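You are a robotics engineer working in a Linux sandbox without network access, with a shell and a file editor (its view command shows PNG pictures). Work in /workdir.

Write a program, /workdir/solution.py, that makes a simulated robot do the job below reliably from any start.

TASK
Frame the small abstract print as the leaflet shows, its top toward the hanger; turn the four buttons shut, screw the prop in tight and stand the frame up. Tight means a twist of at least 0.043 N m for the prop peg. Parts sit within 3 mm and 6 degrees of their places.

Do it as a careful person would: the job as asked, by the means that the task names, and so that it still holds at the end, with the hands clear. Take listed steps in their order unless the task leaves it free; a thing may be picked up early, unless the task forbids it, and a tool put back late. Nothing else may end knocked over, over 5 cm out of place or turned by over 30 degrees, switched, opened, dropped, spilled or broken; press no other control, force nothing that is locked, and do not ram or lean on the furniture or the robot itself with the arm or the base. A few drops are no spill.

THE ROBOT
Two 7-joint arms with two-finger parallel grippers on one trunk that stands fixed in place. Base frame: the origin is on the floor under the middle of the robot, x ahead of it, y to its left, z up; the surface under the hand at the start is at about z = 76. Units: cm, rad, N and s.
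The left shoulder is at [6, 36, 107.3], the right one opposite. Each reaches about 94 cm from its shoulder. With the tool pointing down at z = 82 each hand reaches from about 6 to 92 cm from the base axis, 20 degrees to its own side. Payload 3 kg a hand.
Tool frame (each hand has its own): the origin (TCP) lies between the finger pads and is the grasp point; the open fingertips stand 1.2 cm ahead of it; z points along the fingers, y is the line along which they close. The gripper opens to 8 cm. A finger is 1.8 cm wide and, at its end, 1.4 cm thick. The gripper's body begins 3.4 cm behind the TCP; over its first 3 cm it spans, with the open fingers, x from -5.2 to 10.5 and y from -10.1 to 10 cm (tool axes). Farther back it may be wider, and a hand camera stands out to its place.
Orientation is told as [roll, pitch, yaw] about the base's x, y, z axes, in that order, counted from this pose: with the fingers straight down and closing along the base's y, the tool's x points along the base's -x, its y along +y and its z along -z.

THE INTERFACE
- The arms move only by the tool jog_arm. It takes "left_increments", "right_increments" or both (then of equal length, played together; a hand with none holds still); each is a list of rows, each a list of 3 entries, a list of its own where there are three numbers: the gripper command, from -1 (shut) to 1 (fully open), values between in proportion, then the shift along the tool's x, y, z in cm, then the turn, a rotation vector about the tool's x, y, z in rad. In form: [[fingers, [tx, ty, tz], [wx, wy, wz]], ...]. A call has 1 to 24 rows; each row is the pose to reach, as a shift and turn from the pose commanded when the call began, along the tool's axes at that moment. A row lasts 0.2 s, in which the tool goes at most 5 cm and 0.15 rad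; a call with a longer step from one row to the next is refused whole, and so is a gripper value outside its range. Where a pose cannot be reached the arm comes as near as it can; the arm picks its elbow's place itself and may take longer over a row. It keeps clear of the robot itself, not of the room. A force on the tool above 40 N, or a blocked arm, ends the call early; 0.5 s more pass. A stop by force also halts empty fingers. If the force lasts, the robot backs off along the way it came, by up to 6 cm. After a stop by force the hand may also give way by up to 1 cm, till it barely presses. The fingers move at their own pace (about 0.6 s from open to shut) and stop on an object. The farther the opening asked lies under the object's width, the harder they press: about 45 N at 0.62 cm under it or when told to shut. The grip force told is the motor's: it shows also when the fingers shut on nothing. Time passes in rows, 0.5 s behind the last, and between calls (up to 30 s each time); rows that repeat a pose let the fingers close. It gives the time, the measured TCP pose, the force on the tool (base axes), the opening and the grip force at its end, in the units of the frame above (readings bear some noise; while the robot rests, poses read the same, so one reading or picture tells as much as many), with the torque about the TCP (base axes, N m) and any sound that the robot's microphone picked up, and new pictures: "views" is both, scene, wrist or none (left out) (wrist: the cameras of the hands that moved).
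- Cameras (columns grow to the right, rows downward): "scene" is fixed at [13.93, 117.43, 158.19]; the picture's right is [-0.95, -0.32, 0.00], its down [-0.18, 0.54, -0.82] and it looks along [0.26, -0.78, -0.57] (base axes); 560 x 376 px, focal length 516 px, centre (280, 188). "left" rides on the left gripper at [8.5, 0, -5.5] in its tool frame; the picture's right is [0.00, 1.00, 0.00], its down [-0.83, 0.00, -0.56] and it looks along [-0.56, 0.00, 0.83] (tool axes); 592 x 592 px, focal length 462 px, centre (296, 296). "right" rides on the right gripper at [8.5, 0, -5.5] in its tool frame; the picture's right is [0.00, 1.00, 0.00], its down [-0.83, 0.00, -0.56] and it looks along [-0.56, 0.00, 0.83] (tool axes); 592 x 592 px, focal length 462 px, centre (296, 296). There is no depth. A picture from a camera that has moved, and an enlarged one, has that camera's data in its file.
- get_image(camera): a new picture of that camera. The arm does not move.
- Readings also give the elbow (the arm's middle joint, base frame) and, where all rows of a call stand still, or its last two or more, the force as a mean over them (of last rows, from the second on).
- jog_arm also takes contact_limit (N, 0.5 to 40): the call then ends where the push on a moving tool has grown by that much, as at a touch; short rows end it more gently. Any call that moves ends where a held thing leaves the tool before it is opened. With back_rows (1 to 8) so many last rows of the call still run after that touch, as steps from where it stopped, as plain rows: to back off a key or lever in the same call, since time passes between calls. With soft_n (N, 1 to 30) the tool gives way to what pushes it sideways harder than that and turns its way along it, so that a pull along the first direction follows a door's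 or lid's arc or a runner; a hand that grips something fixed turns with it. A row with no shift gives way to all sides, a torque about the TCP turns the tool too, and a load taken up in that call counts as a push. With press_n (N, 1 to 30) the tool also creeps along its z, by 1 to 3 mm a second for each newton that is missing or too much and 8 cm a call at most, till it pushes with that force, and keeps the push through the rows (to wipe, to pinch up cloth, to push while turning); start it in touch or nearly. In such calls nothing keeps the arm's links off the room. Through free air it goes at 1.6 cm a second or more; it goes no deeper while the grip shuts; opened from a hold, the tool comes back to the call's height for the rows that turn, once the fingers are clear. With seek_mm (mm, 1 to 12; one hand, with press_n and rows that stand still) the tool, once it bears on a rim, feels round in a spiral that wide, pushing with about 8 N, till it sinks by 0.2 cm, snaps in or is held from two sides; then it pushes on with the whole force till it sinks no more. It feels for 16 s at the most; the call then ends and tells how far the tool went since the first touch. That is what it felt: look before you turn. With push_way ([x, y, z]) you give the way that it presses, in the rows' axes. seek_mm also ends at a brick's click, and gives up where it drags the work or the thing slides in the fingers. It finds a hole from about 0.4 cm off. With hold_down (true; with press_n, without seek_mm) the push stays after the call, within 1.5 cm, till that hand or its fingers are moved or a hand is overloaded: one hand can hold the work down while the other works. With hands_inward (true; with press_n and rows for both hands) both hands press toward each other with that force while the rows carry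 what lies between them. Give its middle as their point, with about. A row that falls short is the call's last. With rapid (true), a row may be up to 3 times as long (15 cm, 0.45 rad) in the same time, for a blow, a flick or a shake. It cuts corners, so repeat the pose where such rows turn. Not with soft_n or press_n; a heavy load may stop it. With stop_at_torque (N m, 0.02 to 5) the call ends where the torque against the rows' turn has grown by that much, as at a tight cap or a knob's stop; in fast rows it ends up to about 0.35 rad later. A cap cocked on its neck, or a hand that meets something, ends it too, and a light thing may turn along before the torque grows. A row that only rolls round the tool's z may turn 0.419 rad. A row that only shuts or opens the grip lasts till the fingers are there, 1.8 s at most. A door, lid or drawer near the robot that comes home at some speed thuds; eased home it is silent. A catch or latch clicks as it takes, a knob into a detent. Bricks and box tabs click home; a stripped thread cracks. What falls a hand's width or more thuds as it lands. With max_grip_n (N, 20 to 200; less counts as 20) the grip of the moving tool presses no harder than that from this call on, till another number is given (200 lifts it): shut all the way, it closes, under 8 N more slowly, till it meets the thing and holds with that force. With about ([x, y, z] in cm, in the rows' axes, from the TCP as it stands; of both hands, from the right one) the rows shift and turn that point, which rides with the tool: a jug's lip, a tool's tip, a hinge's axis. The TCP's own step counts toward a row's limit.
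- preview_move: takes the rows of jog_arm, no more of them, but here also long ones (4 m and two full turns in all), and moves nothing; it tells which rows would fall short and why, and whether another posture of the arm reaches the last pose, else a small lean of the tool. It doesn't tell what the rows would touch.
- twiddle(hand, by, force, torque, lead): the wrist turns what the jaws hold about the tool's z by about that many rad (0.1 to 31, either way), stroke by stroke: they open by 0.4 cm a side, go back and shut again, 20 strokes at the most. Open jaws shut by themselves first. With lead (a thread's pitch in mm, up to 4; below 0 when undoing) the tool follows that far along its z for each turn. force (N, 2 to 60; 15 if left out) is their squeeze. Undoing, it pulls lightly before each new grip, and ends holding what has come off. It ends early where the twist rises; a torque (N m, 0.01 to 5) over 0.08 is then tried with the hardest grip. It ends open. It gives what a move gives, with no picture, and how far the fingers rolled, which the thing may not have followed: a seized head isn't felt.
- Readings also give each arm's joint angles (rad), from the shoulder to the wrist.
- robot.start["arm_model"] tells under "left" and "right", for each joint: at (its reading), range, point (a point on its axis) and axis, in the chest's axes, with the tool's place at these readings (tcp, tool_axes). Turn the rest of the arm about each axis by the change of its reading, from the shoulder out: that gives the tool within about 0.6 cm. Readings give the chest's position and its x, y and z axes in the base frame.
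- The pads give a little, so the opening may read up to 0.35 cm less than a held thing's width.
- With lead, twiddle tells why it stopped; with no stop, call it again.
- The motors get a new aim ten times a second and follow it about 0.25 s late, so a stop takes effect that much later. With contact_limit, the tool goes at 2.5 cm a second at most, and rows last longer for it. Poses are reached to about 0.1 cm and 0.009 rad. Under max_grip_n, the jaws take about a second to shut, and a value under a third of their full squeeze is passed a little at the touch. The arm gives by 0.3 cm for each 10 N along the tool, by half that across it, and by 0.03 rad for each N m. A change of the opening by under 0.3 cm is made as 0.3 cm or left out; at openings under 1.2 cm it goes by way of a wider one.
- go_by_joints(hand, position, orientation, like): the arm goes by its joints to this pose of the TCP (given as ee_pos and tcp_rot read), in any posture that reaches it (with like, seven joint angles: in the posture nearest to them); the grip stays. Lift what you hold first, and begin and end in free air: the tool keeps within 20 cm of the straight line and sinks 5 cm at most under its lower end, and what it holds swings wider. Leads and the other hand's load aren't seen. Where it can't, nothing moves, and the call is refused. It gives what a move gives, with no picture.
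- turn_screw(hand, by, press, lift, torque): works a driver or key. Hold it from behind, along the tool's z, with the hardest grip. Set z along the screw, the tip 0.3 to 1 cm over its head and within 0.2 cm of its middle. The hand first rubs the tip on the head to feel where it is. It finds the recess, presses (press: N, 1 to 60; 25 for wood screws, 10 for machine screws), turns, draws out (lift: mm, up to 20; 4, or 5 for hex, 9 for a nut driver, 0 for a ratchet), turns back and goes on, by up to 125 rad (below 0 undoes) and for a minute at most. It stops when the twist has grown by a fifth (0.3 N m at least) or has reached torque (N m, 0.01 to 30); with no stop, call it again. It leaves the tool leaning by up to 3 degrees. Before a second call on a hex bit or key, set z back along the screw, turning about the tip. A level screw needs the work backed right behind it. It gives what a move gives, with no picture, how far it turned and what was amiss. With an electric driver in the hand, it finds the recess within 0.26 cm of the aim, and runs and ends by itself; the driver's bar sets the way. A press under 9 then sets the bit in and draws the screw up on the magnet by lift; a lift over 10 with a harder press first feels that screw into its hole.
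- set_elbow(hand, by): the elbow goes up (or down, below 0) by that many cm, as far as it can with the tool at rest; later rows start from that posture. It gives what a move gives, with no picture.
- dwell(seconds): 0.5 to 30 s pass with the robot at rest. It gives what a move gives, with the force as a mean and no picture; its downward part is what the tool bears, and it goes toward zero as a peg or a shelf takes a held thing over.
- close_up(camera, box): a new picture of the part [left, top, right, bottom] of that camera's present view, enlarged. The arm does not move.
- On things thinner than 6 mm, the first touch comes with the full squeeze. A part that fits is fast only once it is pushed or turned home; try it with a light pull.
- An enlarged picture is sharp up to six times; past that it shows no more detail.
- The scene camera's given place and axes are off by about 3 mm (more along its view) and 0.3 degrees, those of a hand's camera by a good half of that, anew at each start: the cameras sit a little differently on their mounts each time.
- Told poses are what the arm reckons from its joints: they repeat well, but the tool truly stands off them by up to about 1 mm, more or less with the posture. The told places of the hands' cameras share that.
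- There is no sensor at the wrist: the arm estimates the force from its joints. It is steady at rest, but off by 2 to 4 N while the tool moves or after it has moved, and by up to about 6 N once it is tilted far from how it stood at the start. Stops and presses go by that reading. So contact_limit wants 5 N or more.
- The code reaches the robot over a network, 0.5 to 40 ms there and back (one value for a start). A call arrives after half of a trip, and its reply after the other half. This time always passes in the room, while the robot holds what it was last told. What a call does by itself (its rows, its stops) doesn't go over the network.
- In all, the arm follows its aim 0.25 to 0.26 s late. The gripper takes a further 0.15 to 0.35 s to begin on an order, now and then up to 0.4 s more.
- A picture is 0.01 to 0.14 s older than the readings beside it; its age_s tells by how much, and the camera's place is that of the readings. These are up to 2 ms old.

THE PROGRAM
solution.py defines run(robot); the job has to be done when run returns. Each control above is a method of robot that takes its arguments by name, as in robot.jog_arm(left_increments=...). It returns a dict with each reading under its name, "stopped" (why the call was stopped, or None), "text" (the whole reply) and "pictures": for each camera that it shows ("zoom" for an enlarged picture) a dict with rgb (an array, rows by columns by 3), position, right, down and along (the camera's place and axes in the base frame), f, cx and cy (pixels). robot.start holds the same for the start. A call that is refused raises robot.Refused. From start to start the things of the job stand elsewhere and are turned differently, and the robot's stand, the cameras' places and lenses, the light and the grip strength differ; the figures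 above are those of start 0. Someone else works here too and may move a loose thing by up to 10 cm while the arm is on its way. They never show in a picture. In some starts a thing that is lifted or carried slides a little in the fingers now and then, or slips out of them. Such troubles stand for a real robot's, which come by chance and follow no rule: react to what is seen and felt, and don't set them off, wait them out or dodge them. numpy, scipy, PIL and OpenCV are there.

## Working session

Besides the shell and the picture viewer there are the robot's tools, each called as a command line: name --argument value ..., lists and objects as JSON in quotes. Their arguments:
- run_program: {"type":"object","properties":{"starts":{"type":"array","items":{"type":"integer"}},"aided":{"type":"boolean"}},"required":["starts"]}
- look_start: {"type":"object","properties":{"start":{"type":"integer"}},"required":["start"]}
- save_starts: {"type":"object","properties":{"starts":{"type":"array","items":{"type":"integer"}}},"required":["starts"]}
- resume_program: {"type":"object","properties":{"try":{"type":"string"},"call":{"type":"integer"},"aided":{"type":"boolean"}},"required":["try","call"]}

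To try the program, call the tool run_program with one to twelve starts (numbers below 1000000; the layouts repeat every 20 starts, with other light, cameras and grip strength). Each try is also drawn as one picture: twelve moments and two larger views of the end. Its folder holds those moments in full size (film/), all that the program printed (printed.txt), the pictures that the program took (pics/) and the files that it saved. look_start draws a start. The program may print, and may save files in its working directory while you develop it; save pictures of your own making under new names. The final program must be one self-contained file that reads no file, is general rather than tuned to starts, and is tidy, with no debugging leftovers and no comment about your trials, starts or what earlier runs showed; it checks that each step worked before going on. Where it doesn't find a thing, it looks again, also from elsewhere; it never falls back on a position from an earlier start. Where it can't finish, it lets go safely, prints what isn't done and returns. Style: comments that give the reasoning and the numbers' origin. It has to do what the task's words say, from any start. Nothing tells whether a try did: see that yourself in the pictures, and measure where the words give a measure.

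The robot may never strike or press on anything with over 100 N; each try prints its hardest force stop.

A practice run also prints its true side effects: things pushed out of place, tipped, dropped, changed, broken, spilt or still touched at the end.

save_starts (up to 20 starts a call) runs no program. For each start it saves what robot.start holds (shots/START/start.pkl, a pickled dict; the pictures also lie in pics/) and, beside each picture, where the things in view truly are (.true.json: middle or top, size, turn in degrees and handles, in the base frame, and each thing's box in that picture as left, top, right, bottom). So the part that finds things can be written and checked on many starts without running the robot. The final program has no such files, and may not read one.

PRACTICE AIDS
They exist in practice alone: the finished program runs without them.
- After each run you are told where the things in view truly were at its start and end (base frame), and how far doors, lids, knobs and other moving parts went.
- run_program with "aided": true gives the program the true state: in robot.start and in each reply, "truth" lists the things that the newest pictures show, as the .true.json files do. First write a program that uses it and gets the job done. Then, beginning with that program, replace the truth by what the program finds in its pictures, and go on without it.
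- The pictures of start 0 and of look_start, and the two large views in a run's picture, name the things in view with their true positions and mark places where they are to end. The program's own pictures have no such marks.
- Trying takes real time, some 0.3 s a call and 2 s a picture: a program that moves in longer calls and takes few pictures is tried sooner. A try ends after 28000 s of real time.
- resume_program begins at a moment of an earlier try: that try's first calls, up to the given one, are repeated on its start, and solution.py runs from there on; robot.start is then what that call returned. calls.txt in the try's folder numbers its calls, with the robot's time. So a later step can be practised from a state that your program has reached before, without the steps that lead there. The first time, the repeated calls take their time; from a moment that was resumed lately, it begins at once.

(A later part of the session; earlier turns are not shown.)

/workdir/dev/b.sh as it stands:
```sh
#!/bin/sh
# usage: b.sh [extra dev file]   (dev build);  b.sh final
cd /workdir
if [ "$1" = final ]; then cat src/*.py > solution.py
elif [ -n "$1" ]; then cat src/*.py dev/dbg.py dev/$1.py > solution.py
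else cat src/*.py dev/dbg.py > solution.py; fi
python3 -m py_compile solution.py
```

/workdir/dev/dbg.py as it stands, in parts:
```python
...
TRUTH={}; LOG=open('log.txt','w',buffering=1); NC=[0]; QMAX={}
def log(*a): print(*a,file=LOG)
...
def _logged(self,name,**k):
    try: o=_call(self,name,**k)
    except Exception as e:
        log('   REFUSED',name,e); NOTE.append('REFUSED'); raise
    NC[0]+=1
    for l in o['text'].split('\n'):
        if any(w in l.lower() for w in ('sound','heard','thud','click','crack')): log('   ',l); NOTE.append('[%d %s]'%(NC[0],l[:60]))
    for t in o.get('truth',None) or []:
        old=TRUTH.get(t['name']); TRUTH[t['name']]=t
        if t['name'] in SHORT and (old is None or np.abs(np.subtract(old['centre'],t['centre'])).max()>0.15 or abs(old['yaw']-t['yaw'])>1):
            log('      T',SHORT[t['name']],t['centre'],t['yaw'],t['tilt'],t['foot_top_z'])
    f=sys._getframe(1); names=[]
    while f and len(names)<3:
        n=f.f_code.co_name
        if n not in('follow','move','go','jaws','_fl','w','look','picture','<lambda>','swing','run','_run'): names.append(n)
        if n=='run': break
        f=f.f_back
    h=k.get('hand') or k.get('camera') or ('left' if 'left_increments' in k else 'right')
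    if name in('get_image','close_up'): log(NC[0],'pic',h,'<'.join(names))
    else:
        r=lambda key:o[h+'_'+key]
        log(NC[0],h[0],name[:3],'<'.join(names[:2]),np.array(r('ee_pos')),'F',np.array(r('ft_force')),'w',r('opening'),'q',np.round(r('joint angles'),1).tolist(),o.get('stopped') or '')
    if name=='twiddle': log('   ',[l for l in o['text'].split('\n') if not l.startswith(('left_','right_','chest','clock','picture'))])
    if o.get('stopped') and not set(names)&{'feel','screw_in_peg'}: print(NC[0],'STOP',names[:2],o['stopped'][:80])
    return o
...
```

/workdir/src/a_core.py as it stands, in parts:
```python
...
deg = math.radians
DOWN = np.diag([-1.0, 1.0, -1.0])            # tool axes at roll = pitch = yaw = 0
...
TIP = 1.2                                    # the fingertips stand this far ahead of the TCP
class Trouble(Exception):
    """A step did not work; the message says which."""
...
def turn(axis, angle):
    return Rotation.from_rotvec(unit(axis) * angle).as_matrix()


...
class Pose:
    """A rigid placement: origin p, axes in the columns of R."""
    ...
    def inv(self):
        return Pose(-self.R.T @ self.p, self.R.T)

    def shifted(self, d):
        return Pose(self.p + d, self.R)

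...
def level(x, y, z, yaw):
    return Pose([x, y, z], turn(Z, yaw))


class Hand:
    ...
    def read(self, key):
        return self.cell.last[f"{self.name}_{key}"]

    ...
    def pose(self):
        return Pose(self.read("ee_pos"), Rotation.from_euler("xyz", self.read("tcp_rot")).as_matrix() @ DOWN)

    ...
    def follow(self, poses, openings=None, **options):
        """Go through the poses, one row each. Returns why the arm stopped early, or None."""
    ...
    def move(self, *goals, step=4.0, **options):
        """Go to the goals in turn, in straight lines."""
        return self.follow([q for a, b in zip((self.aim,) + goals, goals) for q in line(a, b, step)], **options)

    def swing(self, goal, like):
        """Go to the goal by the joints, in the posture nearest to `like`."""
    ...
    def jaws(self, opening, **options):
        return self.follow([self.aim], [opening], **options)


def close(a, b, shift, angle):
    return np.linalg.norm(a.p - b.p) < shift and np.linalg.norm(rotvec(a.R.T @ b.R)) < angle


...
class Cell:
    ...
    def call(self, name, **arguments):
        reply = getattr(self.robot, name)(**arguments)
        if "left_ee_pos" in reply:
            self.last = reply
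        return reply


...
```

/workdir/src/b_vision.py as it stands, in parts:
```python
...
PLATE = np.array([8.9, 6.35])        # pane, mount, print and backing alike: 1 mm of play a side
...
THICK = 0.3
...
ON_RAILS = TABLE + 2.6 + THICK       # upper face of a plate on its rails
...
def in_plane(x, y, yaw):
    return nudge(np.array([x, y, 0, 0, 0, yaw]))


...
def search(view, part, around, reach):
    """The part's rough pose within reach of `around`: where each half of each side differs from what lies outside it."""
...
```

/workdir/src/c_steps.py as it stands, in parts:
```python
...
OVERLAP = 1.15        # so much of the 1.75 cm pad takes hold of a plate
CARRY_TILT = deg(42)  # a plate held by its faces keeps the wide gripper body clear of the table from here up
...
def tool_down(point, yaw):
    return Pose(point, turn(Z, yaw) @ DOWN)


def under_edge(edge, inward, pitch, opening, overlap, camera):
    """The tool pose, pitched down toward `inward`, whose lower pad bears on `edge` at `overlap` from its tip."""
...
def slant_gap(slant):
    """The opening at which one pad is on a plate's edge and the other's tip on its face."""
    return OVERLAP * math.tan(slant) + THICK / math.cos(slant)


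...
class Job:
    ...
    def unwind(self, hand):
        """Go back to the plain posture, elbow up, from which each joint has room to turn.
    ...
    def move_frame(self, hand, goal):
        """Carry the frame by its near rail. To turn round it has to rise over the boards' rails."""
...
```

```bash
cd /workdir; cat > dev/d31.py <<'E'


def truth_plate(name):
    t=TRUTH[name]; return level(t['centre'][0],t['centre'][1],ON_RAILS,deg(t['yaw']+90))
def run(robot):
  try:
    j=Job(robot); h=j.left; cell=j.cell
    cell.call('dwell',seconds=0.5)
    N='small abstract print'
    p0=truth_plate(N)
    def trial(tag,pitch=55,lead=0.55,first=0.4,g1=20,sep=False,grip=20,dz=0,power=1.3,n=36):
        plate=truth_plate(N); P=deg(pitch); cam=X; along=-2.6; ov=OVERLAP
        inward=-plate.R[:,1]; edge=plate([along,PLATE[1],-THICK])+Z*dz
        up=inward*math.sin(P)+Z*math.cos(P)
        h.asked=slant_gap(P)+0.7
        start=under_edge(edge-up*lead,inward,P,h.asked,ov,cam); back=-start.R[:,2]
        h.move(start.shifted(back*3))
        if h.follow([start.shifted(back*d) for d in (2,1.2,.6,.2,0)],contact_limit=10): raise Trouble('touch')
        s='%s dz%.1f:'%(tag,dz)
        if first: h.jaws(slant_gap(P)-first,max_grip_n=g1); s+=' w%.2f'%h.read('opening')
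        if sep: h.jaws(0,max_grip_n=grip); s+=' shut%.2f'%h.read('opening')
        radius=PLATE[1]+5
        def rolled(s):
            tilt, pitch = CARRY_TILT * s, P + (CARRY_TILT - P) * s
            at = edge + radius * (Z * math.sin(tilt) + inward * (1 - math.cos(tilt)))
            return under_edge(at, inward, pitch, slant_gap(pitch - tilt), OVERLAP, cam)
        S=np.linspace(0,1,n+1)[1:]**power; S=S[S<0.42]
        h.asked=0
        r=h.follow([rolled(x) for x in S],max_grip_n=grip)
        t=TRUTH[N]; sl=(P+(CARRY_TILT-P)*S[-1])-CARRY_TILT*S[-1]
        tilt=deg(t['tilt']); e=np.array(t['centre'])-inward*PLATE[1]*math.cos(tilt)+Z*PLATE[1]*math.sin(tilt)-Z*0.15
        print(s,'rolled w%.2f/%.2f tilt %d/%.0f'%(h.read('opening'),slant_gap(sl),t['tilt'],42*S[-1]),'overlap %.2f'%(TIP-h.pose.inv()(e)[2]),'dy%.1f'%(t['centre'][1]-plate.p[1]),'F%.0f'%h.read('ft_force')[2],r and r[:50] or '')
        h.jaws(2.0); h.follow([rolled(x).shifted(-inward*0.3) for x in np.linspace(S[-1],0,6)],np.linspace(2,3.4,6)); h.move(start.shifted(back*3))
        now=truth_plate(N)
        if not close(now,p0,0.4,deg(2)):
            keep=h.aim; rel=Pose([0,1,TIP],turn(Z,-math.pi/2)@DOWN); t=now*rel
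            h.asked=7.5
            h.move(Pose(keep.p+Z*5,keep.R),t.shifted(Z*5),t.shifted(Z*0.6)); h.move(t.shifted(-Z*0.13),step=.3)
            h.move((p0*rel).shifted(-Z*0.13),step=.3); h.move(h.aim.shifted(Z*6))
            h.swing(keep.shifted(Z*8),[-0.2, 0.7, 0.9, 2.6, 0, -0.1, -2.6]); h.asked=3; h.move(keep.shifted(Z*1))
        if not close(truth_plate(N),p0,0.9,deg(5)): raise Trouble('astray')
    for tag,k in VARIANTS:
        for dz in (0,0.1,0.1): trial(tag,dz=dz,**k)
  except Exception: print(traceback.format_exc()[-200:])
VARIANTS=[('B two-step 20',dict(sep=True)),('C with roll 20',{}),('D with roll 200',dict(grip=200)),('E with roll 200 fast',dict(grip=200,power=1,n=24)),('F with roll 30',dict(grip=30,g1=30))]
E
dev/b.sh d31
```

```text
(no output)
```

resume_program --try "051_start41" --call 119 --aided true

```text
start 41: the program ran to its end; ended at 269 s after 29 calls; force stops 0; side effects: none; picture: runs/055_start41/film.png
truly, at the start (base frame, cm): small photo frame middle [43.1, 6.0, 77.1], turned 80.0 degrees; small pane middle [36.3, 40.7, 78.7], turned -88.0 degrees; window mount middle [36.9, 24.7, 78.7], turned -88.0 degrees; small abstract print middle [37.0, -13.8, 78.8], turned -89.0 degrees; small backing board middle [37.3, -29.8, 79.3], turned 91.0 degrees; prop peg middle [49.8, -21.6, 80.8], turned -89.0 degrees; spray bottle trigger middle [52.4, 48.6, 98.5], turned to -0.0 degrees (shut 0.0, open 20.0); checked cloth middle [59.8, -33.3, 76.6], its own corners [[66.5, -37.8, 76.5], [68.1, -40.7, 76.3], [68.7, -40.0, 76.1], [60.2, -32.2, 76.9]], 26% lying open; print board middle [39.7, -21.7, 77.6], turned -89.0 degrees; sand abstract print middle [70.6, -18.3, 76.0], its own corners [[56.4,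 -6.9, 76.0], [55.2, -27.9, 76.0], [84.8, -29.7, 76.0], [86.1, -8.7, 76.0]], 100% lying open; kitten print middle [70.8, -18.2, 76.1], its own corners [[56.6, -6.9, 76.1], [55.5, -27.9, 76.1], [85.1, -29.4, 76.1], [86.2, -8.5, 76.1]], 100% lying open; rust abstract print middle [71.1, -18.1, 76.1], its own corners [[56.7, -6.9, 76.1], [55.7, -27.9, 76.1], [85.4, -29.2, 76.1], [86.4, -8.2, 76.1]], 100% lying open; spray bottle middle [53.0, 45.0, 89.5], turned -80.0 degrees; lower right turn button middle [48.3, 12.4, 78.6], turned to 0.0 degrees (shut 0.0, open 180.0); upper right turn button middle [38.0, 14.2, 78.6], turned to 0.0 degrees (shut 0.0, open 180.0); dry-wipe marker middle [57.6, 34.6, 76.9], turned -108.0 degrees
truly, at the end (base frame, cm): small photo frame middle [48.8, 4.9, 77.1], turned 90.0 degrees; small pane middle [48.8, 4.9, 77.1], turned -90.0 degrees; window mount middle [48.8, 4.8, 77.4], turned -90.0 degrees; small abstract print middle [36.9, -14.2, 78.8], turned -98.0 degrees; small backing board middle [37.3, -29.7, 79.3], turned 91.0 degrees; prop peg middle [49.9, -21.5, 80.8], turned -89.0 degrees; print board middle [39.7, -21.7, 77.7], turned -89.0 degrees; upper right turn button middle [42.3, 12.1, 78.6], turned to 0.0 degrees (shut 0.0, open 180.0); lower left turn button middle [54.8, -2.3, 78.6], turned to 0.0 degrees (shut 0.0, open 180.0); lower right turn button middle [52.8, 12.1, 78.6], turned to 0.0 degrees (shut 0.0, open 180.0); left table drawer middle [44.7, 19.0, 67.1], slid to 0.0 (shut 0.0, open 34.0); checked cloth middle [59.8, -33.3, 76.6], its own corners [[66.5, -37.8, 76.5], [68.1, -40.7, 76.3], [68.7, -40.0, 76.1], [60.2, -32.2, 76.9]], 26% lying open; sand abstract print middle [70.6, -18.3, 76.0], its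 own corners [[56.4, -6.9, 76.0], [55.2, -27.9, 76.0], [84.8, -29.7, 76.0], [86.1, -8.7, 76.0]], 100% lying open; kitten print middle [70.8, -18.2, 76.1], its own corners [[56.6, -6.9, 76.1], [55.5, -27.9, 76.1], [85.1, -29.4, 76.1], [86.2, -8.5, 76.1]], 100% lying open; rust abstract print middle [71.1, -18.1, 76.1], its own corners [[56.7, -6.9, 76.1], [55.7, -27.9, 76.1], [85.4, -29.2, 76.1], [86.4, -8.2, 76.1]], 100% lying open; pane board middle [36.6, 32.7, 77.3], turned -88.0 degrees
truly, parts that move: spray bottle trigger turns from 0 (shut) to 20 (open) degrees: -0 at the start, -0 to -0 on the way, -0 at the end; lower right turn button turns from 0 (shut) to 180 (open) degrees: 0 at the start, 0 to 0 on the way, 0 at the end; upper right turn button turns from 0 (shut) to 180 (open) degrees: 0 at the start, 0 to 0 on the way, 0 at the end; lower left turn button turns from 0 (shut) to 180 (open) degrees: 0 at the start, 0 to 0 on the way, 0 at the end; left table drawer slides from 0 (shut) to 340 (open) mm: 0 at the start, 0 to 0 on the way, 0 at the end
B two-step 20 dz0.0: w1.99 shut1.71 rolled w0.73/1.09 tilt 17/17 overlap 0.74 dy-0.7 F1 
B two-step 20 dz0.1: w1.89 shut1.68 rolled w0.07/1.09 tilt 0/17 overlap -2.06 dy-1.4 F0 
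ion.py", line 1271, in trial
    if not close(truth_plate(N),p0,0.9,deg(5)): raise Trouble('astray')
                                                ^^^^^^^^^^^^^^^^^^^^^^^
<run_path>.Trouble: astray
```

```bash
cd /workdir; python3 - <<'E'
s=open('dev/d31.py').read()
s=s.replace("    p0=truth_plate(N)\n","""    p0=truth_plate(N); keep0=h.aim
    t=TRUTH['small photo frame']; j.frame=level(*t['centre'][:2],78.2,deg(t['yaw']-90)); j.laid=2
    h.move(keep0.shifted(Z*8)); h.move(tool_down(h.aim.p+Z*6,-math.pi/2)); j.unwind(h)
    j.move_frame(h,j.frame.shifted(X*7+Y*2))
    h.move(tool_down(keep0.p+Z*16,-math.pi/2)); h.swing(keep0.shifted(Z*8),[-0.2, 0.7, 0.9, 2.6, 0, -0.1, -2.6])
""")
s=s.replace("along=-2.6","along=-1")
s=s.replace("if not close(now,p0,0.4,deg(2)):","for _ in range(2):\n            now=truth_plate(N)\n            if close(now,p0,0.45,deg(4)): break")
s=s.replace("close(truth_plate(N),p0,0.9,deg(5))","close(truth_plate(N),p0,1.5,deg(14))")
s=s.replace("t=now*rel","t=now*rel; goal=p0*rel").replace("(p0*rel).shifted","goal.shifted")
s=s[:s.index('VARIANTS=[')]+"""VARIANTS=[('D with roll 200',dict(grip=200)),('E with roll 200 fast',dict(grip=200,power=1,n=24)),('F with roll 32',dict(grip=32,g1=32)),('G 54 direct 200',dict(grip=200,first=0,sep=True,pitch=54)),('C with roll 20',{})]
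"""
s=s.replace("print(traceback.format_exc()[-200:])","print(traceback.format_exc()[-120:])")
open('dev/d31.py','w').write(s)
E
dev/b.sh d31; sed -n 38,52p dev/d31.py
```

```text
        now=truth_plate(N)
        for _ in range(2):
            now=truth_plate(N)
            if close(now,p0,0.45,deg(4)): break
            keep=h.aim; rel=Pose([0,1,TIP],turn(Z,-math.pi/2)@DOWN); t=now*rel; goal=p0*rel
            h.asked=7.5
            h.move(Pose(keep.p+Z*5,keep.R),t.shifted(Z*5),t.shifted(Z*0.6)); h.move(t.shifted(-Z*0.13),step=.3)
            h.move(goal.shifted(-Z*0.13),step=.3); h.move(h.aim.shifted(Z*6))
            h.swing(keep.shifted(Z*8),[-0.2, 0.7, 0.9, 2.6, 0, -0.1, -2.6]); h.asked=3; h.move(keep.shifted(Z*1))
        if not close(truth_plate(N),p0,1.5,deg(14)): raise Trouble('astray')
    for tag,k in VARIANTS:
        for dz in (0,0.1,0.1): trial(tag,dz=dz,**k)
  except Exception: print(traceback.format_exc()[-120:])
VARIANTS=[('D with roll 200',dict(grip=200)),('E with roll 200 fast',dict(grip=200,power=1,n=24)),('F with roll 32',dict(grip=32,g1=32)),('G 54 direct 200',dict(grip=200,first=0,sep=True,pitch=54)),('C with roll 20',{})]
```

resume_program --try "051_start41" --call 119 --aided true

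```text
start 41: the program ran to its end; ended at 597 s after 210 calls; force stops 0; side effects: none; picture: runs/056_start41/film.png
truly, at the start (base frame, cm): small photo frame middle [43.1, 6.0, 77.1], turned 80.0 degrees; small pane middle [36.3, 40.7, 78.7], turned -88.0 degrees; window mount middle [36.9, 24.7, 78.7], turned -88.0 degrees; small abstract print middle [37.0, -13.8, 78.8], turned -89.0 degrees; small backing board middle [37.3, -29.8, 79.3], turned 91.0 degrees; prop peg middle [49.8, -21.6, 80.8], turned -89.0 degrees; spray bottle trigger middle [52.4, 48.6, 98.5], turned to -0.0 degrees (shut 0.0, open 20.0); checked cloth middle [59.8, -33.3, 76.6], its own corners [[66.5, -37.8, 76.5], [68.1, -40.7, 76.3], [68.7, -40.0, 76.1], [60.2, -32.2, 76.9]], 26% lying open; print board middle [39.7, -21.7, 77.6], turned -89.0 degrees; sand abstract print middle [70.6, -18.3, 76.0], its own corners [[56.4, -6.9, 76.0], [55.2, -27.9, 76.0], [84.8, -29.7, 76.0], [86.1, -8.7, 76.0]], 100% lying open; kitten print middle [70.8, -18.2, 76.1], its own corners [[56.6, -6.9, 76.1], [55.5, -27.9, 76.1], [85.1, -29.4, 76.1], [86.2, -8.5, 76.1]], 100% lying open; rust abstract print middle [71.1, -18.1, 76.1], its own corners [[56.7, -6.9, 76.1], [55.7, -27.9, 76.1], [85.4, -29.2, 76.1], [86.4, -8.2, 76.1]], 100% lying open; spray bottle middle [53.0, 45.0, 89.5], turned -80.0 degrees; lower right turn button middle [48.3, 12.4, 78.6], turned to 0.0 degrees (shut 0.0, open 180.0); upper right turn button middle [38.0, 14.2, 78.6], turned to 0.0 degrees (shut 0.0, open 180.0); dry-wipe marker middle [57.6, 34.6, 76.9], turned -108.0 degrees
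truly, at the end (base frame, cm): small photo frame middle [55.8, 7.0, 77.1], turned 90.0 degrees; small pane middle [55.8, 7.0, 77.1], turned -90.0 degrees; window mount middle [55.8, 6.9, 77.4], turned -90.0 degrees; small abstract print middle [36.9, -14.0, 78.8], turned -89.0 degrees; small backing board middle [37.1, -29.4, 79.3], turned 92.0 degrees; prop peg middle [49.7, -21.7, 80.8], turned -73.0 degrees; print board middle [39.6, -21.6, 77.6], turned -89.0 degrees; upper right turn button middle [49.3, 14.2, 78.6], turned to 0.0 degrees (shut 0.0, open 180.0); left table drawer middle [44.7, 19.0, 67.1], slid to 0.0 (shut 0.0, open 34.0); lower right turn button middle [59.8, 14.2, 78.6], turned to 0.0 degrees (shut 0.0, open 180.0); checked cloth middle [59.8, -33.3, 76.6], its own corners [[66.5, -37.8, 76.5], [68.1, -40.7, 76.3], [68.7, -40.0, 76.1], [60.2, -32.2, 76.9]], 26% lying open; sand abstract print middle [70.6, -18.3, 76.0], its own corners [[56.4, -6.9, 76.0], [55.2, -27.9, 76.0], [84.8, -29.7, 76.0], [86.1, -8.7, 76.0]], 100% lying open; kitten print middle [70.8, -18.2, 76.1], its own corners [[56.6, -6.9, 76.1], [55.5, -27.9, 76.1], [85.1, -29.4, 76.1], [86.2, -8.5, 76.1]], 100% lying open; rust abstract print middle [71.1, -18.1, 76.1], its own corners [[56.7, -6.9, 76.1], [55.7, -27.9, 76.1], [85.4, -29.2, 76.1], [86.4, -8.2, 76.1]], 100% lying open; pane board middle [36.6, 32.7, 77.3], turned -88.0 degrees; framing leaflet middle [75.6, 11.2, 88.4], turned -88.0 degrees
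truly, parts that move: spray bottle trigger turns from 0 (shut) to 20 (open) degrees: -0 at the start, -0 to -0 on the way, -0 at the end; lower right turn button turns from 0 (shut) to 180 (open) degrees: 0 at the start, 0 to 0 on the way, 0 at the end; upper right turn button turns from 0 (shut) to 180 (open) degrees: 0 at the start, 0 to 0 on the way, 0 at the end; lower left turn button turns from 0 (shut) to 180 (open) degrees: 0 at the start, 0 to 0 on the way, 0 at the end; left table drawer slides from 0 (shut) to 340 (open) mm: 0 at the start, 0 to 0 on the way, 0 at the end
19 STOP ['trial'] stopped in row 12 (left hand): the held thing left the tool; the commanded pose 
D with roll 200 dz0.0: w1.99 rolled w0.00/1.09 tilt 0/17 overlap -2.18 dy-3.3 F0 stopped in row 12 (left hand): the held thing left
D with roll 200 dz0.1: w1.85 rolled w0.00/1.09 tilt 0/17 overlap -2.43 dy-2.0 F0 
D with roll 200 dz0.1: w1.82 rolled w0.00/1.09 tilt 0/17 overlap -2.58 dy-2.3 F-0 
58 STOP ['trial'] stopped in row 7 (left hand): the held thing left the tool; the commanded pose i
E with roll 200 fast dz0.0: w1.96 rolled w0.00/1.08 tilt 0/18 overlap -2.50 dy-3.2 F-1 stopped in row 7 (left hand): the held thing left 
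E with roll 200 fast dz0.1: w1.85 rolled w0.00/1.08 tilt 0/18 overlap -3.05 dy-2.9 F0 
E with roll 200 fast dz0.1: w1.82 rolled w0.00/1.08 tilt 0/18 overlap -2.06 dy-1.4 F-1 
F with roll 32 dz0.0: w1.93 rolled w0.66/1.09 tilt 17/17 overlap 0.60 dy-0.7 F3 
F with roll 32 dz0.1: w1.85 rolled w0.00/1.09 tilt 0/17 overlap -2.19 dy-1.6 F1 
123 STOP ['trial'] stopped in row 12 (left hand): the held thing left the tool; the commanded pose 
F with roll 32 dz0.1: w1.85 rolled w0.00/1.09 tilt 0/17 overlap -2.05 dy-2.8 F-0 stopped in row 12 (left hand): the held thing left
G 54 direct 200 dz0.0: shut1.61 rolled w0.66/1.07 tilt 18/17 overlap 0.78 dy-0.6 F4 
G 54 direct 200 dz0.1: shut1.57 rolled w0.73/1.07 tilt 19/17 overlap 0.93 dy-0.5 F4 
G 54 direct 200 dz0.1: shut1.57 rolled w0.73/1.07 tilt 19/17 overlap 0.97 dy-0.5 F5 
C with roll 20 dz0.0: w1.96 rolled w0.73/1.09 tilt 18/17 overlap 0.78 dy-0.6 F2 
C with roll 20 dz0.1: w1.89 rolled w0.00/1.09 tilt 0/17 overlap -2.14 dy-1.5 F1 
C with roll 20 dz0.1: w1.99 rolled w0.63/1.09 tilt 18/17 overlap 0.65 dy-0.7 F2
```

```bash
cd /workdir; python3 - <<'E'
s=open('dev/d31.py').read()
s=s.replace("s='%s dz%.1f:'%(tag,dz)","s='%s dz%.2f [zerr%.2f F%.0f]:'%(tag,dz,h.pose.p[2]-start.p[2],h.read('ft_force')[2])")
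s=s.replace("for dz in (0,0.1,0.1)","for dz in (-0.1,0,0.05,0.1,0.15)")
s=s.replace("if h.follow([start.shifted(back*d) for d in (2,1.2,.6,.2,0)],contact_limit=10): raise Trouble('touch')","h.follow([start.shifted(back*d) for d in (2,1.2,.6,.2,0)])")
s=s[:s.index('VARIANTS=[')]+"""G=dict(grip=200,first=0,sep=True)
VARIANTS=[('54 .45',dict(G,pitch=54,lead=.45)),('54 .55',dict(G,pitch=54,lead=.55)),('54.5 .55',dict(G,pitch=54.5,lead=.55)),('55 .65',dict(G,pitch=55,lead=.65))]
"""
open('dev/d31.py','w').write(s)
E
dev/b.sh d31
```

```text
(no output)
```

resume_program --try "051_start41" --call 119 --aided true

```text
start 41: the program ran to its end; ended at 723 s after 281 calls; force stops 0; side effects: none; picture: runs/057_start41/film.png
truly, at the start (base frame, cm): small photo frame middle [43.1, 6.0, 77.1], turned 80.0 degrees; small pane middle [36.3, 40.7, 78.7], turned -88.0 degrees; window mount middle [36.9, 24.7, 78.7], turned -88.0 degrees; small abstract print middle [37.0, -13.8, 78.8], turned -89.0 degrees; small backing board middle [37.3, -29.8, 79.3], turned 91.0 degrees; prop peg middle [49.8, -21.6, 80.8], turned -89.0 degrees; spray bottle trigger middle [52.4, 48.6, 98.5], turned to -0.0 degrees (shut 0.0, open 20.0); checked cloth middle [59.8, -33.3, 76.6], its own corners [[66.5, -37.8, 76.5], [68.1, -40.7, 76.3], [68.7, -40.0, 76.1], [60.2, -32.2, 76.9]], 26% lying open; print board middle [39.7, -21.7, 77.6], turned -89.0 degrees; sand abstract print middle [70.6, -18.3, 76.0], its own corners [[56.4, -6.9, 76.0], [55.2, -27.9, 76.0], [84.8, -29.7, 76.0], [86.1, -8.7, 76.0]], 100% lying open; kitten print middle [70.8, -18.2, 76.1], its own corners [[56.6, -6.9, 76.1], [55.5, -27.9, 76.1], [85.1, -29.4, 76.1], [86.2, -8.5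, 76.1]], 100% lying open; rust abstract print middle [71.1, -18.1, 76.1], its own corners [[56.7, -6.9, 76.1], [55.7, -27.9, 76.1], [85.4, -29.2, 76.1], [86.4, -8.2, 76.1]], 100% lying open; spray bottle middle [53.0, 45.0, 89.5], turned -80.0 degrees; lower right turn button middle [48.3, 12.4, 78.6], turned to 0.0 degrees (shut 0.0, open 180.0); upper right turn button middle [38.0, 14.2, 78.6], turned to 0.0 degrees (shut 0.0, open 180.0); dry-wipe marker middle [57.6, 34.6, 76.9], turned -108.0 degrees
truly, at the end (base frame, cm): small photo frame middle [55.8, 7.0, 77.1], turned 90.0 degrees; small pane middle [55.8, 7.0, 77.1], turned -90.0 degrees; window mount middle [55.8, 6.9, 77.4], turned -90.0 degrees; small abstract print middle [36.9, -14.1, 78.8], turned -89.0 degrees; small backing board middle [37.4, -29.2, 79.3], turned 92.0 degrees; prop peg middle [49.7, -21.0, 80.8], turned -103.0 degrees; print board middle [39.7, -21.5, 77.6], turned -88.0 degrees; upper right turn button middle [49.3, 14.2, 78.6], turned to 0.0 degrees (shut 0.0, open 180.0); left table drawer middle [44.7, 19.0, 67.1], slid to 0.0 (shut 0.0, open 34.0); lower right turn button middle [59.8, 14.2, 78.6], turned to 0.0 degrees (shut 0.0, open 180.0); checked cloth middle [59.8, -33.3, 76.6], its own corners [[66.6, -37.9, 76.5], [68.1, -40.7, 76.3], [68.7, -40.0, 76.1], [60.2, -32.3, 76.9]], 26% lying open; sand abstract print middle [70.6, -18.3, 76.0], its own corners [[56.4, -6.9, 76.0], [55.2, -27.9, 76.0], [84.8, -29.7, 76.0], [86.1, -8.7, 76.0]], 100% lying open; kitten print middle [70.8, -18.2, 76.1], its own corners [[56.6, -6.9, 76.1], [55.5, -27.9, 76.1], [85.1, -29.4, 76.1], [86.2, -8.5, 76.1]], 100% lying open; rust abstract print middle [71.1, -18.1, 76.1],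 its own corners [[56.7, -6.9, 76.1], [55.7, -27.9, 76.1], [85.4, -29.2, 76.1], [86.4, -8.2, 76.1]], 100% lying open; pane board middle [36.6, 32.7, 77.3], turned -88.0 degrees; framing leaflet middle [75.6, 11.2, 88.4], turned -88.0 degrees
truly, parts that move: spray bottle trigger turns from 0 (shut) to 20 (open) degrees: -0 at the start, -0 to -0 on the way, -0 at the end; lower right turn button turns from 0 (shut) to 180 (open) degrees: 0 at the start, 0 to 0 on the way, 0 at the end; upper right turn button turns from 0 (shut) to 180 (open) degrees: 0 at the start, 0 to 0 on the way, 0 at the end; lower left turn button turns from 0 (shut) to 180 (open) degrees: 0 at the start, 0 to 0 on the way, 0 at the end; left table drawer slides from 0 (shut) to 340 (open) mm: 0 at the start, 0 to 0 on the way, 0 at the end
 w0.00/1.07 tilt 0/17 overlap -1.38 dy-2.0 F0 stopped in row 12 (left hand): the held thing left
54 .45 dz0.05 [zerr0.03 F0]: shut1.57 rolled w0.73/1.07 tilt 19/17 overlap 0.96 dy-0.5 F4 
58 STOP ['trial'] stopped in row 10 (left hand): the held thing left the tool; the commanded pose 
54 .45 dz0.10 [zerr0.03 F-1]: shut1.47 rolled w0.00/1.07 tilt 0/17 overlap -1.14 dy-1.8 F0 stopped in row 10 (left hand): the held thing left
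54 .45 dz0.15 [zerr0.06 F1]: shut0.00 rolled w0.00/1.07 tilt 0/17 overlap -2.33 dy-1.8 F0 
54 .55 dz-0.10 [zerr0.10 F2]: shut1.65 rolled w0.73/1.07 tilt 18/17 overlap 0.98 dy-0.5 F4 
54 .55 dz0.00 [zerr0.03 F0]: shut1.65 rolled w0.70/1.07 tilt 18/17 overlap 0.80 dy-0.6 F6 
54 .55 dz0.05 [zerr0.01 F1]: shut1.57 rolled w0.70/1.07 tilt 19/17 overlap 0.81 dy-0.6 F5 
54 .55 dz0.10 [zerr0.04 F1]: shut1.57 rolled w0.63/1.07 tilt 19/17 overlap 0.73 dy-0.7 F4 
142 STOP ['trial'] stopped in row 10 (left hand): the held thing left the tool; the commanded pose 
54 .55 dz0.15 [zerr0.08 F0]: shut1.36 rolled w0.00/1.07 tilt 0/17 overlap -1.69 dy-2.8 F0 stopped in row 10 (left hand): the held thing left
155 STOP ['trial'] stopped in row 11 (left hand): the held thing left the tool; the commanded pose 
54.5 .55 dz-0.10 [zerr0.14 F3]: shut1.57 rolled w0.00/1.08 tilt 0/17 overlap -1.57 dy-2.7 F0 stopped in row 11 (left hand): the held thing left
168 STOP ['trial'] stopped in row 10 (left hand): the held thing left the tool; the commanded pose 
54.5 .55 dz0.00 [zerr0.08 F0]: shut1.44 rolled w0.00/1.08 tilt 0/17 overlap -1.26 dy-2.2 F-1 stopped in row 10 (left hand): the held thing left
54.5 .55 dz0.05 [zerr0.01 F1]: shut1.65 rolled w0.70/1.08 tilt 19/17 overlap 0.85 dy-0.6 F5 
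194 STOP ['trial'] stopped in row 12 (left hand): the held thing left the tool; the commanded pose 
54.5 .55 dz0.10 [zerr0.07 F1]: shut1.50 rolled w0.00/1.08 tilt 0/17 overlap -1.94 dy-2.7 F0 stopped in row 12 (left hand): the held thing left
54.5 .55 dz0.15 [zerr-0.00 F1]: shut1.50 rolled w0.70/1.08 tilt 19/17 overlap 0.89 dy-0.6 F5 
55 .65 dz-0.10 [zerr0.07 F2]: shut1.75 rolled w0.84/1.09 tilt 19/17 overlap 1.17 dy-0.4 F6 
55 .65 dz0.00 [zerr0.09 F2]: shut1.65 rolled w0.77/1.09 tilt 19/17 overlap 0.96 dy-0.5 F4 
55 .65 dz0.05 [zerr0.02 F1]: shut1.65 rolled w0.73/1.09 tilt 19/17 overlap 0.93 dy-0.5 F5 
55 .65 dz0.10 [zerr0.01 F3]: shut1.57 rolled w0.70/1.09 tilt 19/17 overlap 0.82 dy-0.6 F3 
55 .65 dz0.15 [zerr0.03 F2]: shut0.00 rolled w0.00/1.09 tilt 0/17 overlap -2.41 dy-1.9 F1
```

```bash
cd /workdir; python3 - <<'E'
s=open('dev/d31.py').read()
s=s.replace("power=1.3,n=36):\n","power=1.3,n=36,ov=1.15):\n        global OVERLAP\n        OVERLAP=ov\n")
s=s.replace("for dz in (-0.1,0,0.05,0.1,0.15)","for dz in (0,0,0.1,0.1)")
s=s.replace("r and r[:50] or ''","'LOST' if r else ''")
s=s.replace("rolled w%.2f/%.2f tilt %d/%.0f'%(h.read('opening'),slant_gap(sl),t['tilt'],42*S[-1])","w%.2f'%h.read('opening')")
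s=s[:s.index('VARIANTS=[')]+"""G=dict(grip=200,first=0,sep=True)
VARIANTS=[('55 ov1.15 n12',dict(G,pitch=55,lead=.6,n=12,power=1)),('55 ov1.15 n20',dict(G,pitch=55,lead=.6,n=20,power=1)),('55.5 ov1.35',dict(G,pitch=55.5,lead=.55,ov=1.35)),('55.5 ov1.35 n20',dict(G,pitch=55.5,lead=.55,ov=1.35,n=20,power=1)),('56 ov1.5 n20',dict(G,pitch=56,lead=.55,ov=1.5,n=20,power=1))]
"""
open('dev/d31.py','w').write(s)
d=open('dev/dbg.py').read()
d=d.replace("{'feel','screw_in_peg'}","{'feel','screw_in_peg','trial'}")
open('dev/dbg.py','w').write(d)
E
dev/b.sh d31
```

```text
(no output)
```

resume_program --try "051_start41" --call 119 --aided true

```text
start 41: the program ran to its end; ended at 690 s after 274 calls; force stops 0; side effects: none; picture: runs/058_start41/film.png
truly, at the start (base frame, cm): small photo frame middle [43.1, 6.0, 77.1], turned 80.0 degrees; small pane middle [36.3, 40.7, 78.7], turned -88.0 degrees; window mount middle [36.9, 24.7, 78.7], turned -88.0 degrees; small abstract print middle [37.0, -13.8, 78.8], turned -89.0 degrees; small backing board middle [37.3, -29.8, 79.3], turned 91.0 degrees; prop peg middle [49.8, -21.6, 80.8], turned -89.0 degrees; spray bottle trigger middle [52.4, 48.6, 98.5], turned to -0.0 degrees (shut 0.0, open 20.0); checked cloth middle [59.8, -33.3, 76.6], its own corners [[66.5, -37.8, 76.5], [68.1, -40.7, 76.3], [68.7, -40.0, 76.1], [60.2, -32.2, 76.9]], 26% lying open; print board middle [39.7, -21.7, 77.6], turned -89.0 degrees; sand abstract print middle [70.6, -18.3, 76.0], its own corners [[56.4, -6.9, 76.0], [55.2, -27.9, 76.0], [84.8, -29.7, 76.0], [86.1, -8.7, 76.0]], 100% lying open; kitten print middle [70.8, -18.2, 76.1], its own corners [[56.6, -6.9, 76.1], [55.5, -27.9, 76.1], [85.1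, -29.4, 76.1], [86.2, -8.5, 76.1]], 100% lying open; rust abstract print middle [71.1, -18.1, 76.1], its own corners [[56.7, -6.9, 76.1], [55.7, -27.9, 76.1], [85.4, -29.2, 76.1], [86.4, -8.2, 76.1]], 100% lying open; spray bottle middle [53.0, 45.0, 89.5], turned -80.0 degrees; lower right turn button middle [48.3, 12.4, 78.6], turned to 0.0 degrees (shut 0.0, open 180.0); upper right turn button middle [38.0, 14.2, 78.6], turned to 0.0 degrees (shut 0.0, open 180.0); dry-wipe marker middle [57.6, 34.6, 76.9], turned -108.0 degrees
truly, at the end (base frame, cm): small photo frame middle [55.8, 7.0, 77.1], turned 90.0 degrees; small pane middle [55.8, 7.0, 77.1], turned -90.0 degrees; window mount middle [55.8, 6.9, 77.4], turned -90.0 degrees; small abstract print middle [35.5, -14.3, 78.8], turned -88.0 degrees; small backing board middle [37.7, -29.1, 79.3], turned 92.0 degrees; prop peg middle [49.9, -22.0, 80.8], turned -102.0 degrees; print board middle [39.9, -22.2, 77.6], turned -88.0 degrees; upper right turn button middle [49.3, 14.2, 78.6], turned to 0.0 degrees (shut 0.0, open 180.0); left table drawer middle [44.7, 19.0, 67.1], slid to 0.0 (shut 0.0, open 34.0); lower right turn button middle [59.8, 14.2, 78.6], turned to 0.0 degrees (shut 0.0, open 180.0); checked cloth middle [59.9, -33.5, 76.7], its own corners [[66.6, -37.9, 76.5], [68.2, -40.7, 76.3], [68.7, -40.0, 76.1], [60.2, -32.4, 76.9]], 26% lying open; sand abstract print middle [70.6, -18.3, 76.0], its own corners [[56.4, -6.9, 76.0], [55.2, -27.9, 76.0], [84.8, -29.7, 76.0], [86.1, -8.7, 76.0]], 100% lying open; kitten print middle [70.8, -18.2, 76.1], its own corners [[56.6, -6.9, 76.1], [55.5, -27.9, 76.1], [85.1, -29.4, 76.1], [86.2, -8.5, 76.1]], 100% lying open; rust abstract print middle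 [71.1, -18.1, 76.1], its own corners [[56.7, -6.9, 76.1], [55.7, -27.9, 76.1], [85.4, -29.2, 76.1], [86.4, -8.2, 76.1]], 100% lying open; pane board middle [36.6, 32.7, 77.3], turned -88.0 degrees; framing leaflet middle [75.6, 11.2, 88.4], turned -88.0 degrees
truly, parts that move: spray bottle trigger turns from 0 (shut) to 20 (open) degrees: -0 at the start, -0 to -0 on the way, -0 at the end; lower right turn button turns from 0 (shut) to 180 (open) degrees: 0 at the start, 0 to 0 on the way, 0 at the end; upper right turn button turns from 0 (shut) to 180 (open) degrees: 0 at the start, 0 to 0 on the way, 0 at the end; lower left turn button turns from 0 (shut) to 180 (open) degrees: 0 at the start, 0 to 0 on the way, 0 at the end; left table drawer slides from 0 (shut) to 340 (open) mm: 0 at the start, 0 to 0 on the way, 0 at the end
55 ov1.15 n12 dz0.00 [zerr0.03 F0]: shut0.00 w0.00 overlap -1.99 dy-1.4 F0 
55 ov1.15 n12 dz0.00 [zerr0.03 F1]: shut0.00 w0.00 overlap -2.09 dy-1.5 F-1 
55 ov1.15 n12 dz0.10 [zerr0.06 F0]: shut0.00 w0.00 overlap -2.21 dy-1.6 F1 
55 ov1.15 n12 dz0.10 [zerr0.04 F1]: shut1.54 w0.73 overlap 0.92 dy-0.5 F5 
55 ov1.15 n20 dz0.00 [zerr0.04 F2]: shut1.61 w0.77 overlap 0.99 dy-0.5 F6 
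55 ov1.15 n20 dz0.00 [zerr0.05 F1]: shut1.57 w0.00 overlap -1.49 dy-1.8 F-0 LOST
55 ov1.15 n20 dz0.10 [zerr-0.04 F0]: shut1.65 w0.80 overlap 1.06 dy-0.4 F5 
55 ov1.15 n20 dz0.10 [zerr0.01 F0]: shut1.65 w0.77 overlap 0.99 dy-0.5 F5 
55.5 ov1.35 dz0.00 [zerr0.18 F6]: shut1.71 w0.00 overlap -1.40 dy-2.3 F1 LOST
55.5 ov1.35 dz0.00 [zerr0.09 F3]: shut1.93 w0.91 overlap 1.20 dy-0.6 F6 
55.5 ov1.35 dz0.10 [zerr0.05 F1]: shut1.78 w0.80 overlap 1.16 dy-0.6 F4 
55.5 ov1.35 dz0.10 [zerr0.14 F2]: shut1.65 w0.73 overlap 0.89 dy-0.8 F4 
55.5 ov1.35 n20 dz0.00 [zerr0.14 F4]: shut1.89 w0.91 overlap 1.18 dy-0.6 F5 
55.5 ov1.35 n20 dz0.00 [zerr0.11 F4]: shut1.85 w0.91 overlap 1.20 dy-0.6 F5 
55.5 ov1.35 n20 dz0.10 [zerr0.08 F1]: shut1.75 w0.84 overlap 1.19 dy-0.6 F4 
55.5 ov1.35 n20 dz0.10 [zerr0.10 F4]: shut1.68 w0.80 overlap 1.00 dy-0.7 F5 
56 ov1.5 n20 dz0.00 [zerr0.29 F9]: shut1.89 w0.88 overlap 1.16 dy-0.7 F6 
56 ov1.5 n20 dz0.00 [zerr0.25 F6]: shut1.93 w0.91 overlap 1.20 dy-0.7 F6 
56 ov1.5 n20 dz0.10 [zerr0.07 F3]: shut1.99 w0.94 overlap 1.28 dy-0.6 F6 
e Trouble('astray')
                                                 ^^^^^^^^^^^^^^^^^^^^^^^
<run_path>.Trouble: astray
```

```bash
cd /workdir; python3 - <<'E'
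s=open('dev/d31.py').read()
old=s[s.index("        now=truth_plate(N)\n        for _ in range(2):"):s.index("    for tag,k in VARIANTS:")]
s=s.replace(old,"")
s=s.replace("ov=1.15):\n        global OVERLAP\n        OVERLAP=ov\n","""ov=1.15,out=0):
        global OVERLAP
        OVERLAP=ov
        t=TRUTH['print board']; want=level(*t['centre'][:2],ON_RAILS,deg(t['yaw']+90))*board.inv()*p0*in_plane(0,out,0)
        for _ in range(3):
            now=truth_plate(N)
            if abs(now.p[1]-want.p[1])<0.25 and close(now,want,0.8,deg(5)): break
            keep=h.aim; rel=Pose([0,1,TIP],turn(Z,-math.pi/2)@DOWN); t=now*rel; goal=want*rel
            h.asked=7.5
            h.move(Pose(keep.p+Z*5,keep.R),t.shifted(Z*5),t.shifted(Z*0.6)); h.move(t.shifted(-Z*0.13),step=.3)
            h.move(goal.shifted(-Z*0.13),step=.3); h.move(h.aim.shifted(Z*6))
            h.swing(keep.shifted(Z*8),[-0.2, 0.7, 0.9, 2.6, 0, -0.1, -2.6]); h.asked=3; h.move(keep.shifted(Z*1))
            log('DRAG',now.p,'->',truth_plate(N).p,'want',want.p)
        if not close(truth_plate(N),want,1.5,deg(14)): raise Trouble('astray')
""")
s=s.replace("keep0=h.aim\n","keep0=h.aim; t=TRUTH['print board']; board=level(*t['centre'][:2],ON_RAILS,deg(t['yaw']+90))\n")
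s=s.replace("    for tag,k in VARIANTS:","    h.move(keep0.shifted(Z*1))\n    for tag,k in VARIANTS:")
s=s.replace("for dz in (0,0,0.1,0.1)","for dz in (0,0.1,0,0.1,-0.1,0.15,0,0.1)")
s=s[:s.index('VARIANTS=[')]+"""G=dict(grip=200,first=0,sep=True,n=20,power=1)
VARIANTS=[('56 ov1.5 out',dict(G,pitch=56,lead=.55,ov=1.5,out=.7)),('55.5 ov1.25',dict(G,pitch=55.5,lead=.6,ov=1.25))]
"""
open('dev/d31.py','w').write(s)
E
dev/b.sh d31
python3 - <<'E'
import glob,re,math
for r in sorted(glob.glob('/workdir/runs/0[45][031]_*')):
    L=open(r+'/log.txt').read().split('\n'); last={}; out=[]
    for i,l in enumerate(L):
        m=re.match(r'\s+T (pane|print) \[(.*?)\] (\S+) (\d+)',l)
        if m: last[m[1]]=(list(map(float,m[2].split(','))),int(m[4]),i)
        if ' pinch_up' in l and not any(' pinch_up' in x for x in L[i+1:i+4] if x[:1].isdigit()):
            m=re.search(r'\[([^\]]*)\] F .* w (\S+)',l)
            if not m or float(m[2])<.1 or float(m[2])>.4: continue
            p=list(map(float,m[1].split())); c=max(last.items(),key=lambda kv:kv[1][2])
            out.append('%s %.2f'%(c[0],1.2+6.35-math.hypot(p[1]-c[1][0][1],p[2]-c[1][0][2])))
    print(r[-11:],out,end='; ')
E
```

```text
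040_start20 ['pane 1.12', 'print 1.20']; 040_start29 ['pane 1.33', 'print 1.21']; 040_start32 ['pane 1.14', 'print 1.03']; 040_start34 ['pane 1.12', 'print 1.38']; 040_start35 ['pane 1.21', 'print 1.28']; 040_start37 ['pane 1.19', 'print 1.09']; 040_start38 ['pane 1.21', 'print 1.18']; 040_start39 ['pane 1.15', 'print 1.06']; 041_start29 []; 043_start39 ['pane 1.09', 'print 1.08']; 043_start47 ['pane 1.05', 'print 1.17']; 043_start49 ['pane 1.09', 'print 1.14']; 043_start50 ['pane 1.17', 'print 1.19']; 043_start51 ['pane 1.13', 'print 1.10']; 043_start52 ['pane 1.10', 'print 1.01']; 043_start57 ['pane 1.13', 'print 1.09']; 043_start58 ['pane 1.22', 'print 1.18']; 050_start52 []; 051_start41 ['pane 1.08', 'print 1.46']; 051_start42 ['pane 1.28', 'print 1.09']; 051_start43 ['pane 1.33', 'print 1.27']; 051_start44 ['pane 1.16', 'print 1.23']; 051_start45 ['pane 1.13', 'print 1.26']; 051_start53 ['pane 1.21', 'print 1.11']; 051_start59 ['pane 1.17', 'print 1.22']; 051_start72 ['pane 1.15', 'print 1.12']; 053_start41 []; 
```

resume_program --try "051_start41" --call 119 --aided true

```text
start 41: the program ran to its end; ended at 651 s after 254 calls; force stops 0; side effects: none; picture: runs/059_start41/film.png
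truly, at the start (base frame, cm): small photo frame middle [43.1, 6.0, 77.1], turned 80.0 degrees; small pane middle [36.3, 40.7, 78.7], turned -88.0 degrees; window mount middle [36.9, 24.7, 78.7], turned -88.0 degrees; small abstract print middle [37.0, -13.8, 78.8], turned -89.0 degrees; small backing board middle [37.3, -29.8, 79.3], turned 91.0 degrees; prop peg middle [49.8, -21.6, 80.8], turned -89.0 degrees; spray bottle trigger middle [52.4, 48.6, 98.5], turned to -0.0 degrees (shut 0.0, open 20.0); checked cloth middle [59.8, -33.3, 76.6], its own corners [[66.5, -37.8, 76.5], [68.1, -40.7, 76.3], [68.7, -40.0, 76.1], [60.2, -32.2, 76.9]], 26% lying open; print board middle [39.7, -21.7, 77.6], turned -89.0 degrees; sand abstract print middle [70.6, -18.3, 76.0], its own corners [[56.4, -6.9, 76.0], [55.2, -27.9, 76.0], [84.8, -29.7, 76.0], [86.1, -8.7, 76.0]], 100% lying open; kitten print middle [70.8, -18.2, 76.1], its own corners [[56.6, -6.9, 76.1], [55.5, -27.9, 76.1], [85.1, -29.4, 76.1], [86.2, -8.5, 76.1]], 100% lying open; rust abstract print middle [71.1, -18.1, 76.1], its own corners [[56.7, -6.9, 76.1], [55.7, -27.9, 76.1], [85.4, -29.2, 76.1], [86.4, -8.2, 76.1]], 100% lying open; spray bottle middle [53.0, 45.0, 89.5], turned -80.0 degrees; lower right turn button middle [48.3, 12.4, 78.6], turned to 0.0 degrees (shut 0.0, open 180.0); upper right turn button middle [38.0, 14.2, 78.6], turned to 0.0 degrees (shut 0.0, open 180.0); dry-wipe marker middle [57.6, 34.6, 76.9], turned -108.0 degrees
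truly, at the end (base frame, cm): small photo frame middle [55.8, 7.0, 77.1], turned 90.0 degrees; small pane middle [55.8, 7.0, 77.1], turned -90.0 degrees; window mount middle [55.7, 6.9, 77.4], turned -90.0 degrees; small abstract print middle [37.1, -14.9, 78.8], turned -87.0 degrees; small backing board middle [37.5, -29.0, 79.3], turned 91.0 degrees; prop peg middle [50.1, -21.2, 80.8], turned -89.0 degrees; print board middle [39.9, -21.6, 77.6], turned -88.0 degrees; upper right turn button middle [49.3, 14.2, 78.6], turned to 0.0 degrees (shut 0.0, open 180.0); left table drawer middle [44.7, 19.0, 67.1], slid to 0.0 (shut 0.0, open 34.0); lower right turn button middle [59.8, 14.2, 78.6], turned to 0.0 degrees (shut 0.0, open 180.0); checked cloth middle [59.9, -33.3, 76.6], its own corners [[66.6, -37.9, 76.5], [68.1, -40.7, 76.3], [68.7, -40.0, 76.1], [60.2, -32.2, 76.9]], 26% lying open; sand abstract print middle [70.6, -18.3, 76.0], its own corners [[56.4, -6.9, 76.0], [55.2, -27.9, 76.0], [84.8, -29.7, 76.0], [86.1, -8.7, 76.0]], 100% lying open; kitten print middle [70.8, -18.2, 76.1], its own corners [[56.6, -6.9, 76.1], [55.5, -27.9, 76.1], [85.1, -29.4, 76.1], [86.2, -8.5, 76.1]], 100% lying open; rust abstract print middle [71.1, -18.1, 76.1], its own corners [[56.7, -6.9, 76.1], [55.7, -27.9, 76.1], [85.4, -29.2, 76.1], [86.4, -8.2, 76.1]], 100% lying open; pane board middle [36.6, 32.7, 77.3], turned -88.0 degrees; framing leaflet middle [75.6, 11.2, 88.4], turned -88.0 degrees
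truly, parts that move: spray bottle trigger turns from 0 (shut) to 20 (open) degrees: -0 at the start, -0 to -0 on the way, -0 at the end; lower right turn button turns from 0 (shut) to 180 (open) degrees: 0 at the start, 0 to 0 on the way, 0 at the end; upper right turn button turns from 0 (shut) to 180 (open) degrees: 0 at the start, 0 to 0 on the way, 0 at the end; lower left turn button turns from 0 (shut) to 180 (open) degrees: 0 at the start, 0 to 0 on the way, 0 at the end; left table drawer slides from 0 (shut) to 340 (open) mm: 0 at the start, 0 to 0 on the way, 0 at the end
56 ov1.5 out dz0.00 [zerr-0.06 F1]: shut2.24 w1.08 overlap 1.50 dy-0.4 F8 
56 ov1.5 out dz0.10 [zerr0.01 F0]: shut2.06 w1.01 overlap 1.38 dy-0.5 F7 
56 ov1.5 out dz0.00 [zerr0.03 F0]: shut2.13 w1.05 overlap 1.40 dy-0.5 F8 
56 ov1.5 out dz0.10 [zerr-0.01 F1]: shut2.06 w1.01 overlap 1.38 dy-0.5 F7 
56 ov1.5 out dz-0.10 [zerr0.04 F2]: shut2.24 w1.12 overlap 1.52 dy-0.4 F7 
56 ov1.5 out dz0.15 [zerr-0.06 F1]: shut2.10 w1.01 overlap 1.31 dy-0.5 F6 
56 ov1.5 out dz0.00 [zerr0.02 F1]: shut2.20 w1.08 overlap 1.53 dy-0.4 F7 
56 ov1.5 out dz0.10 [zerr-0.00 F2]: shut2.06 w1.01 overlap 1.37 dy-0.5 F6 
55.5 ov1.25 dz0.00 [zerr0.07 F3]: shut1.78 w0.88 overlap 1.16 dy-0.5 F7 
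55.5 ov1.25 dz0.10 [zerr0.03 F1]: shut1.61 w0.73 overlap 0.87 dy-0.7 F4 
55.5 ov1.25 dz0.00 [zerr0.13 F3]: shut1.15 w0.53 overlap 0.51 dy-1.0 F4 
55.5 ov1.25 dz0.10 [zerr-0.03 F1]: shut1.71 w0.80 overlap 1.04 dy-0.5 F6 
55.5 ov1.25 dz-0.10 [zerr0.09 F4]: shut1.89 w0.88 overlap 1.16 dy-0.4 F6 
55.5 ov1.25 dz0.15 [zerr-0.00 F1]: shut1.68 w0.80 overlap 1.11 dy-0.5 F6 
55.5 ov1.25 dz0.00 [zerr0.07 F2]: shut1.78 w0.88 overlap 1.06 dy-0.5 F6 
55.5 ov1.25 dz0.10 [zerr0.03 F2]: shut1.68 w0.77 overlap 0.95 dy-0.6 F5
```

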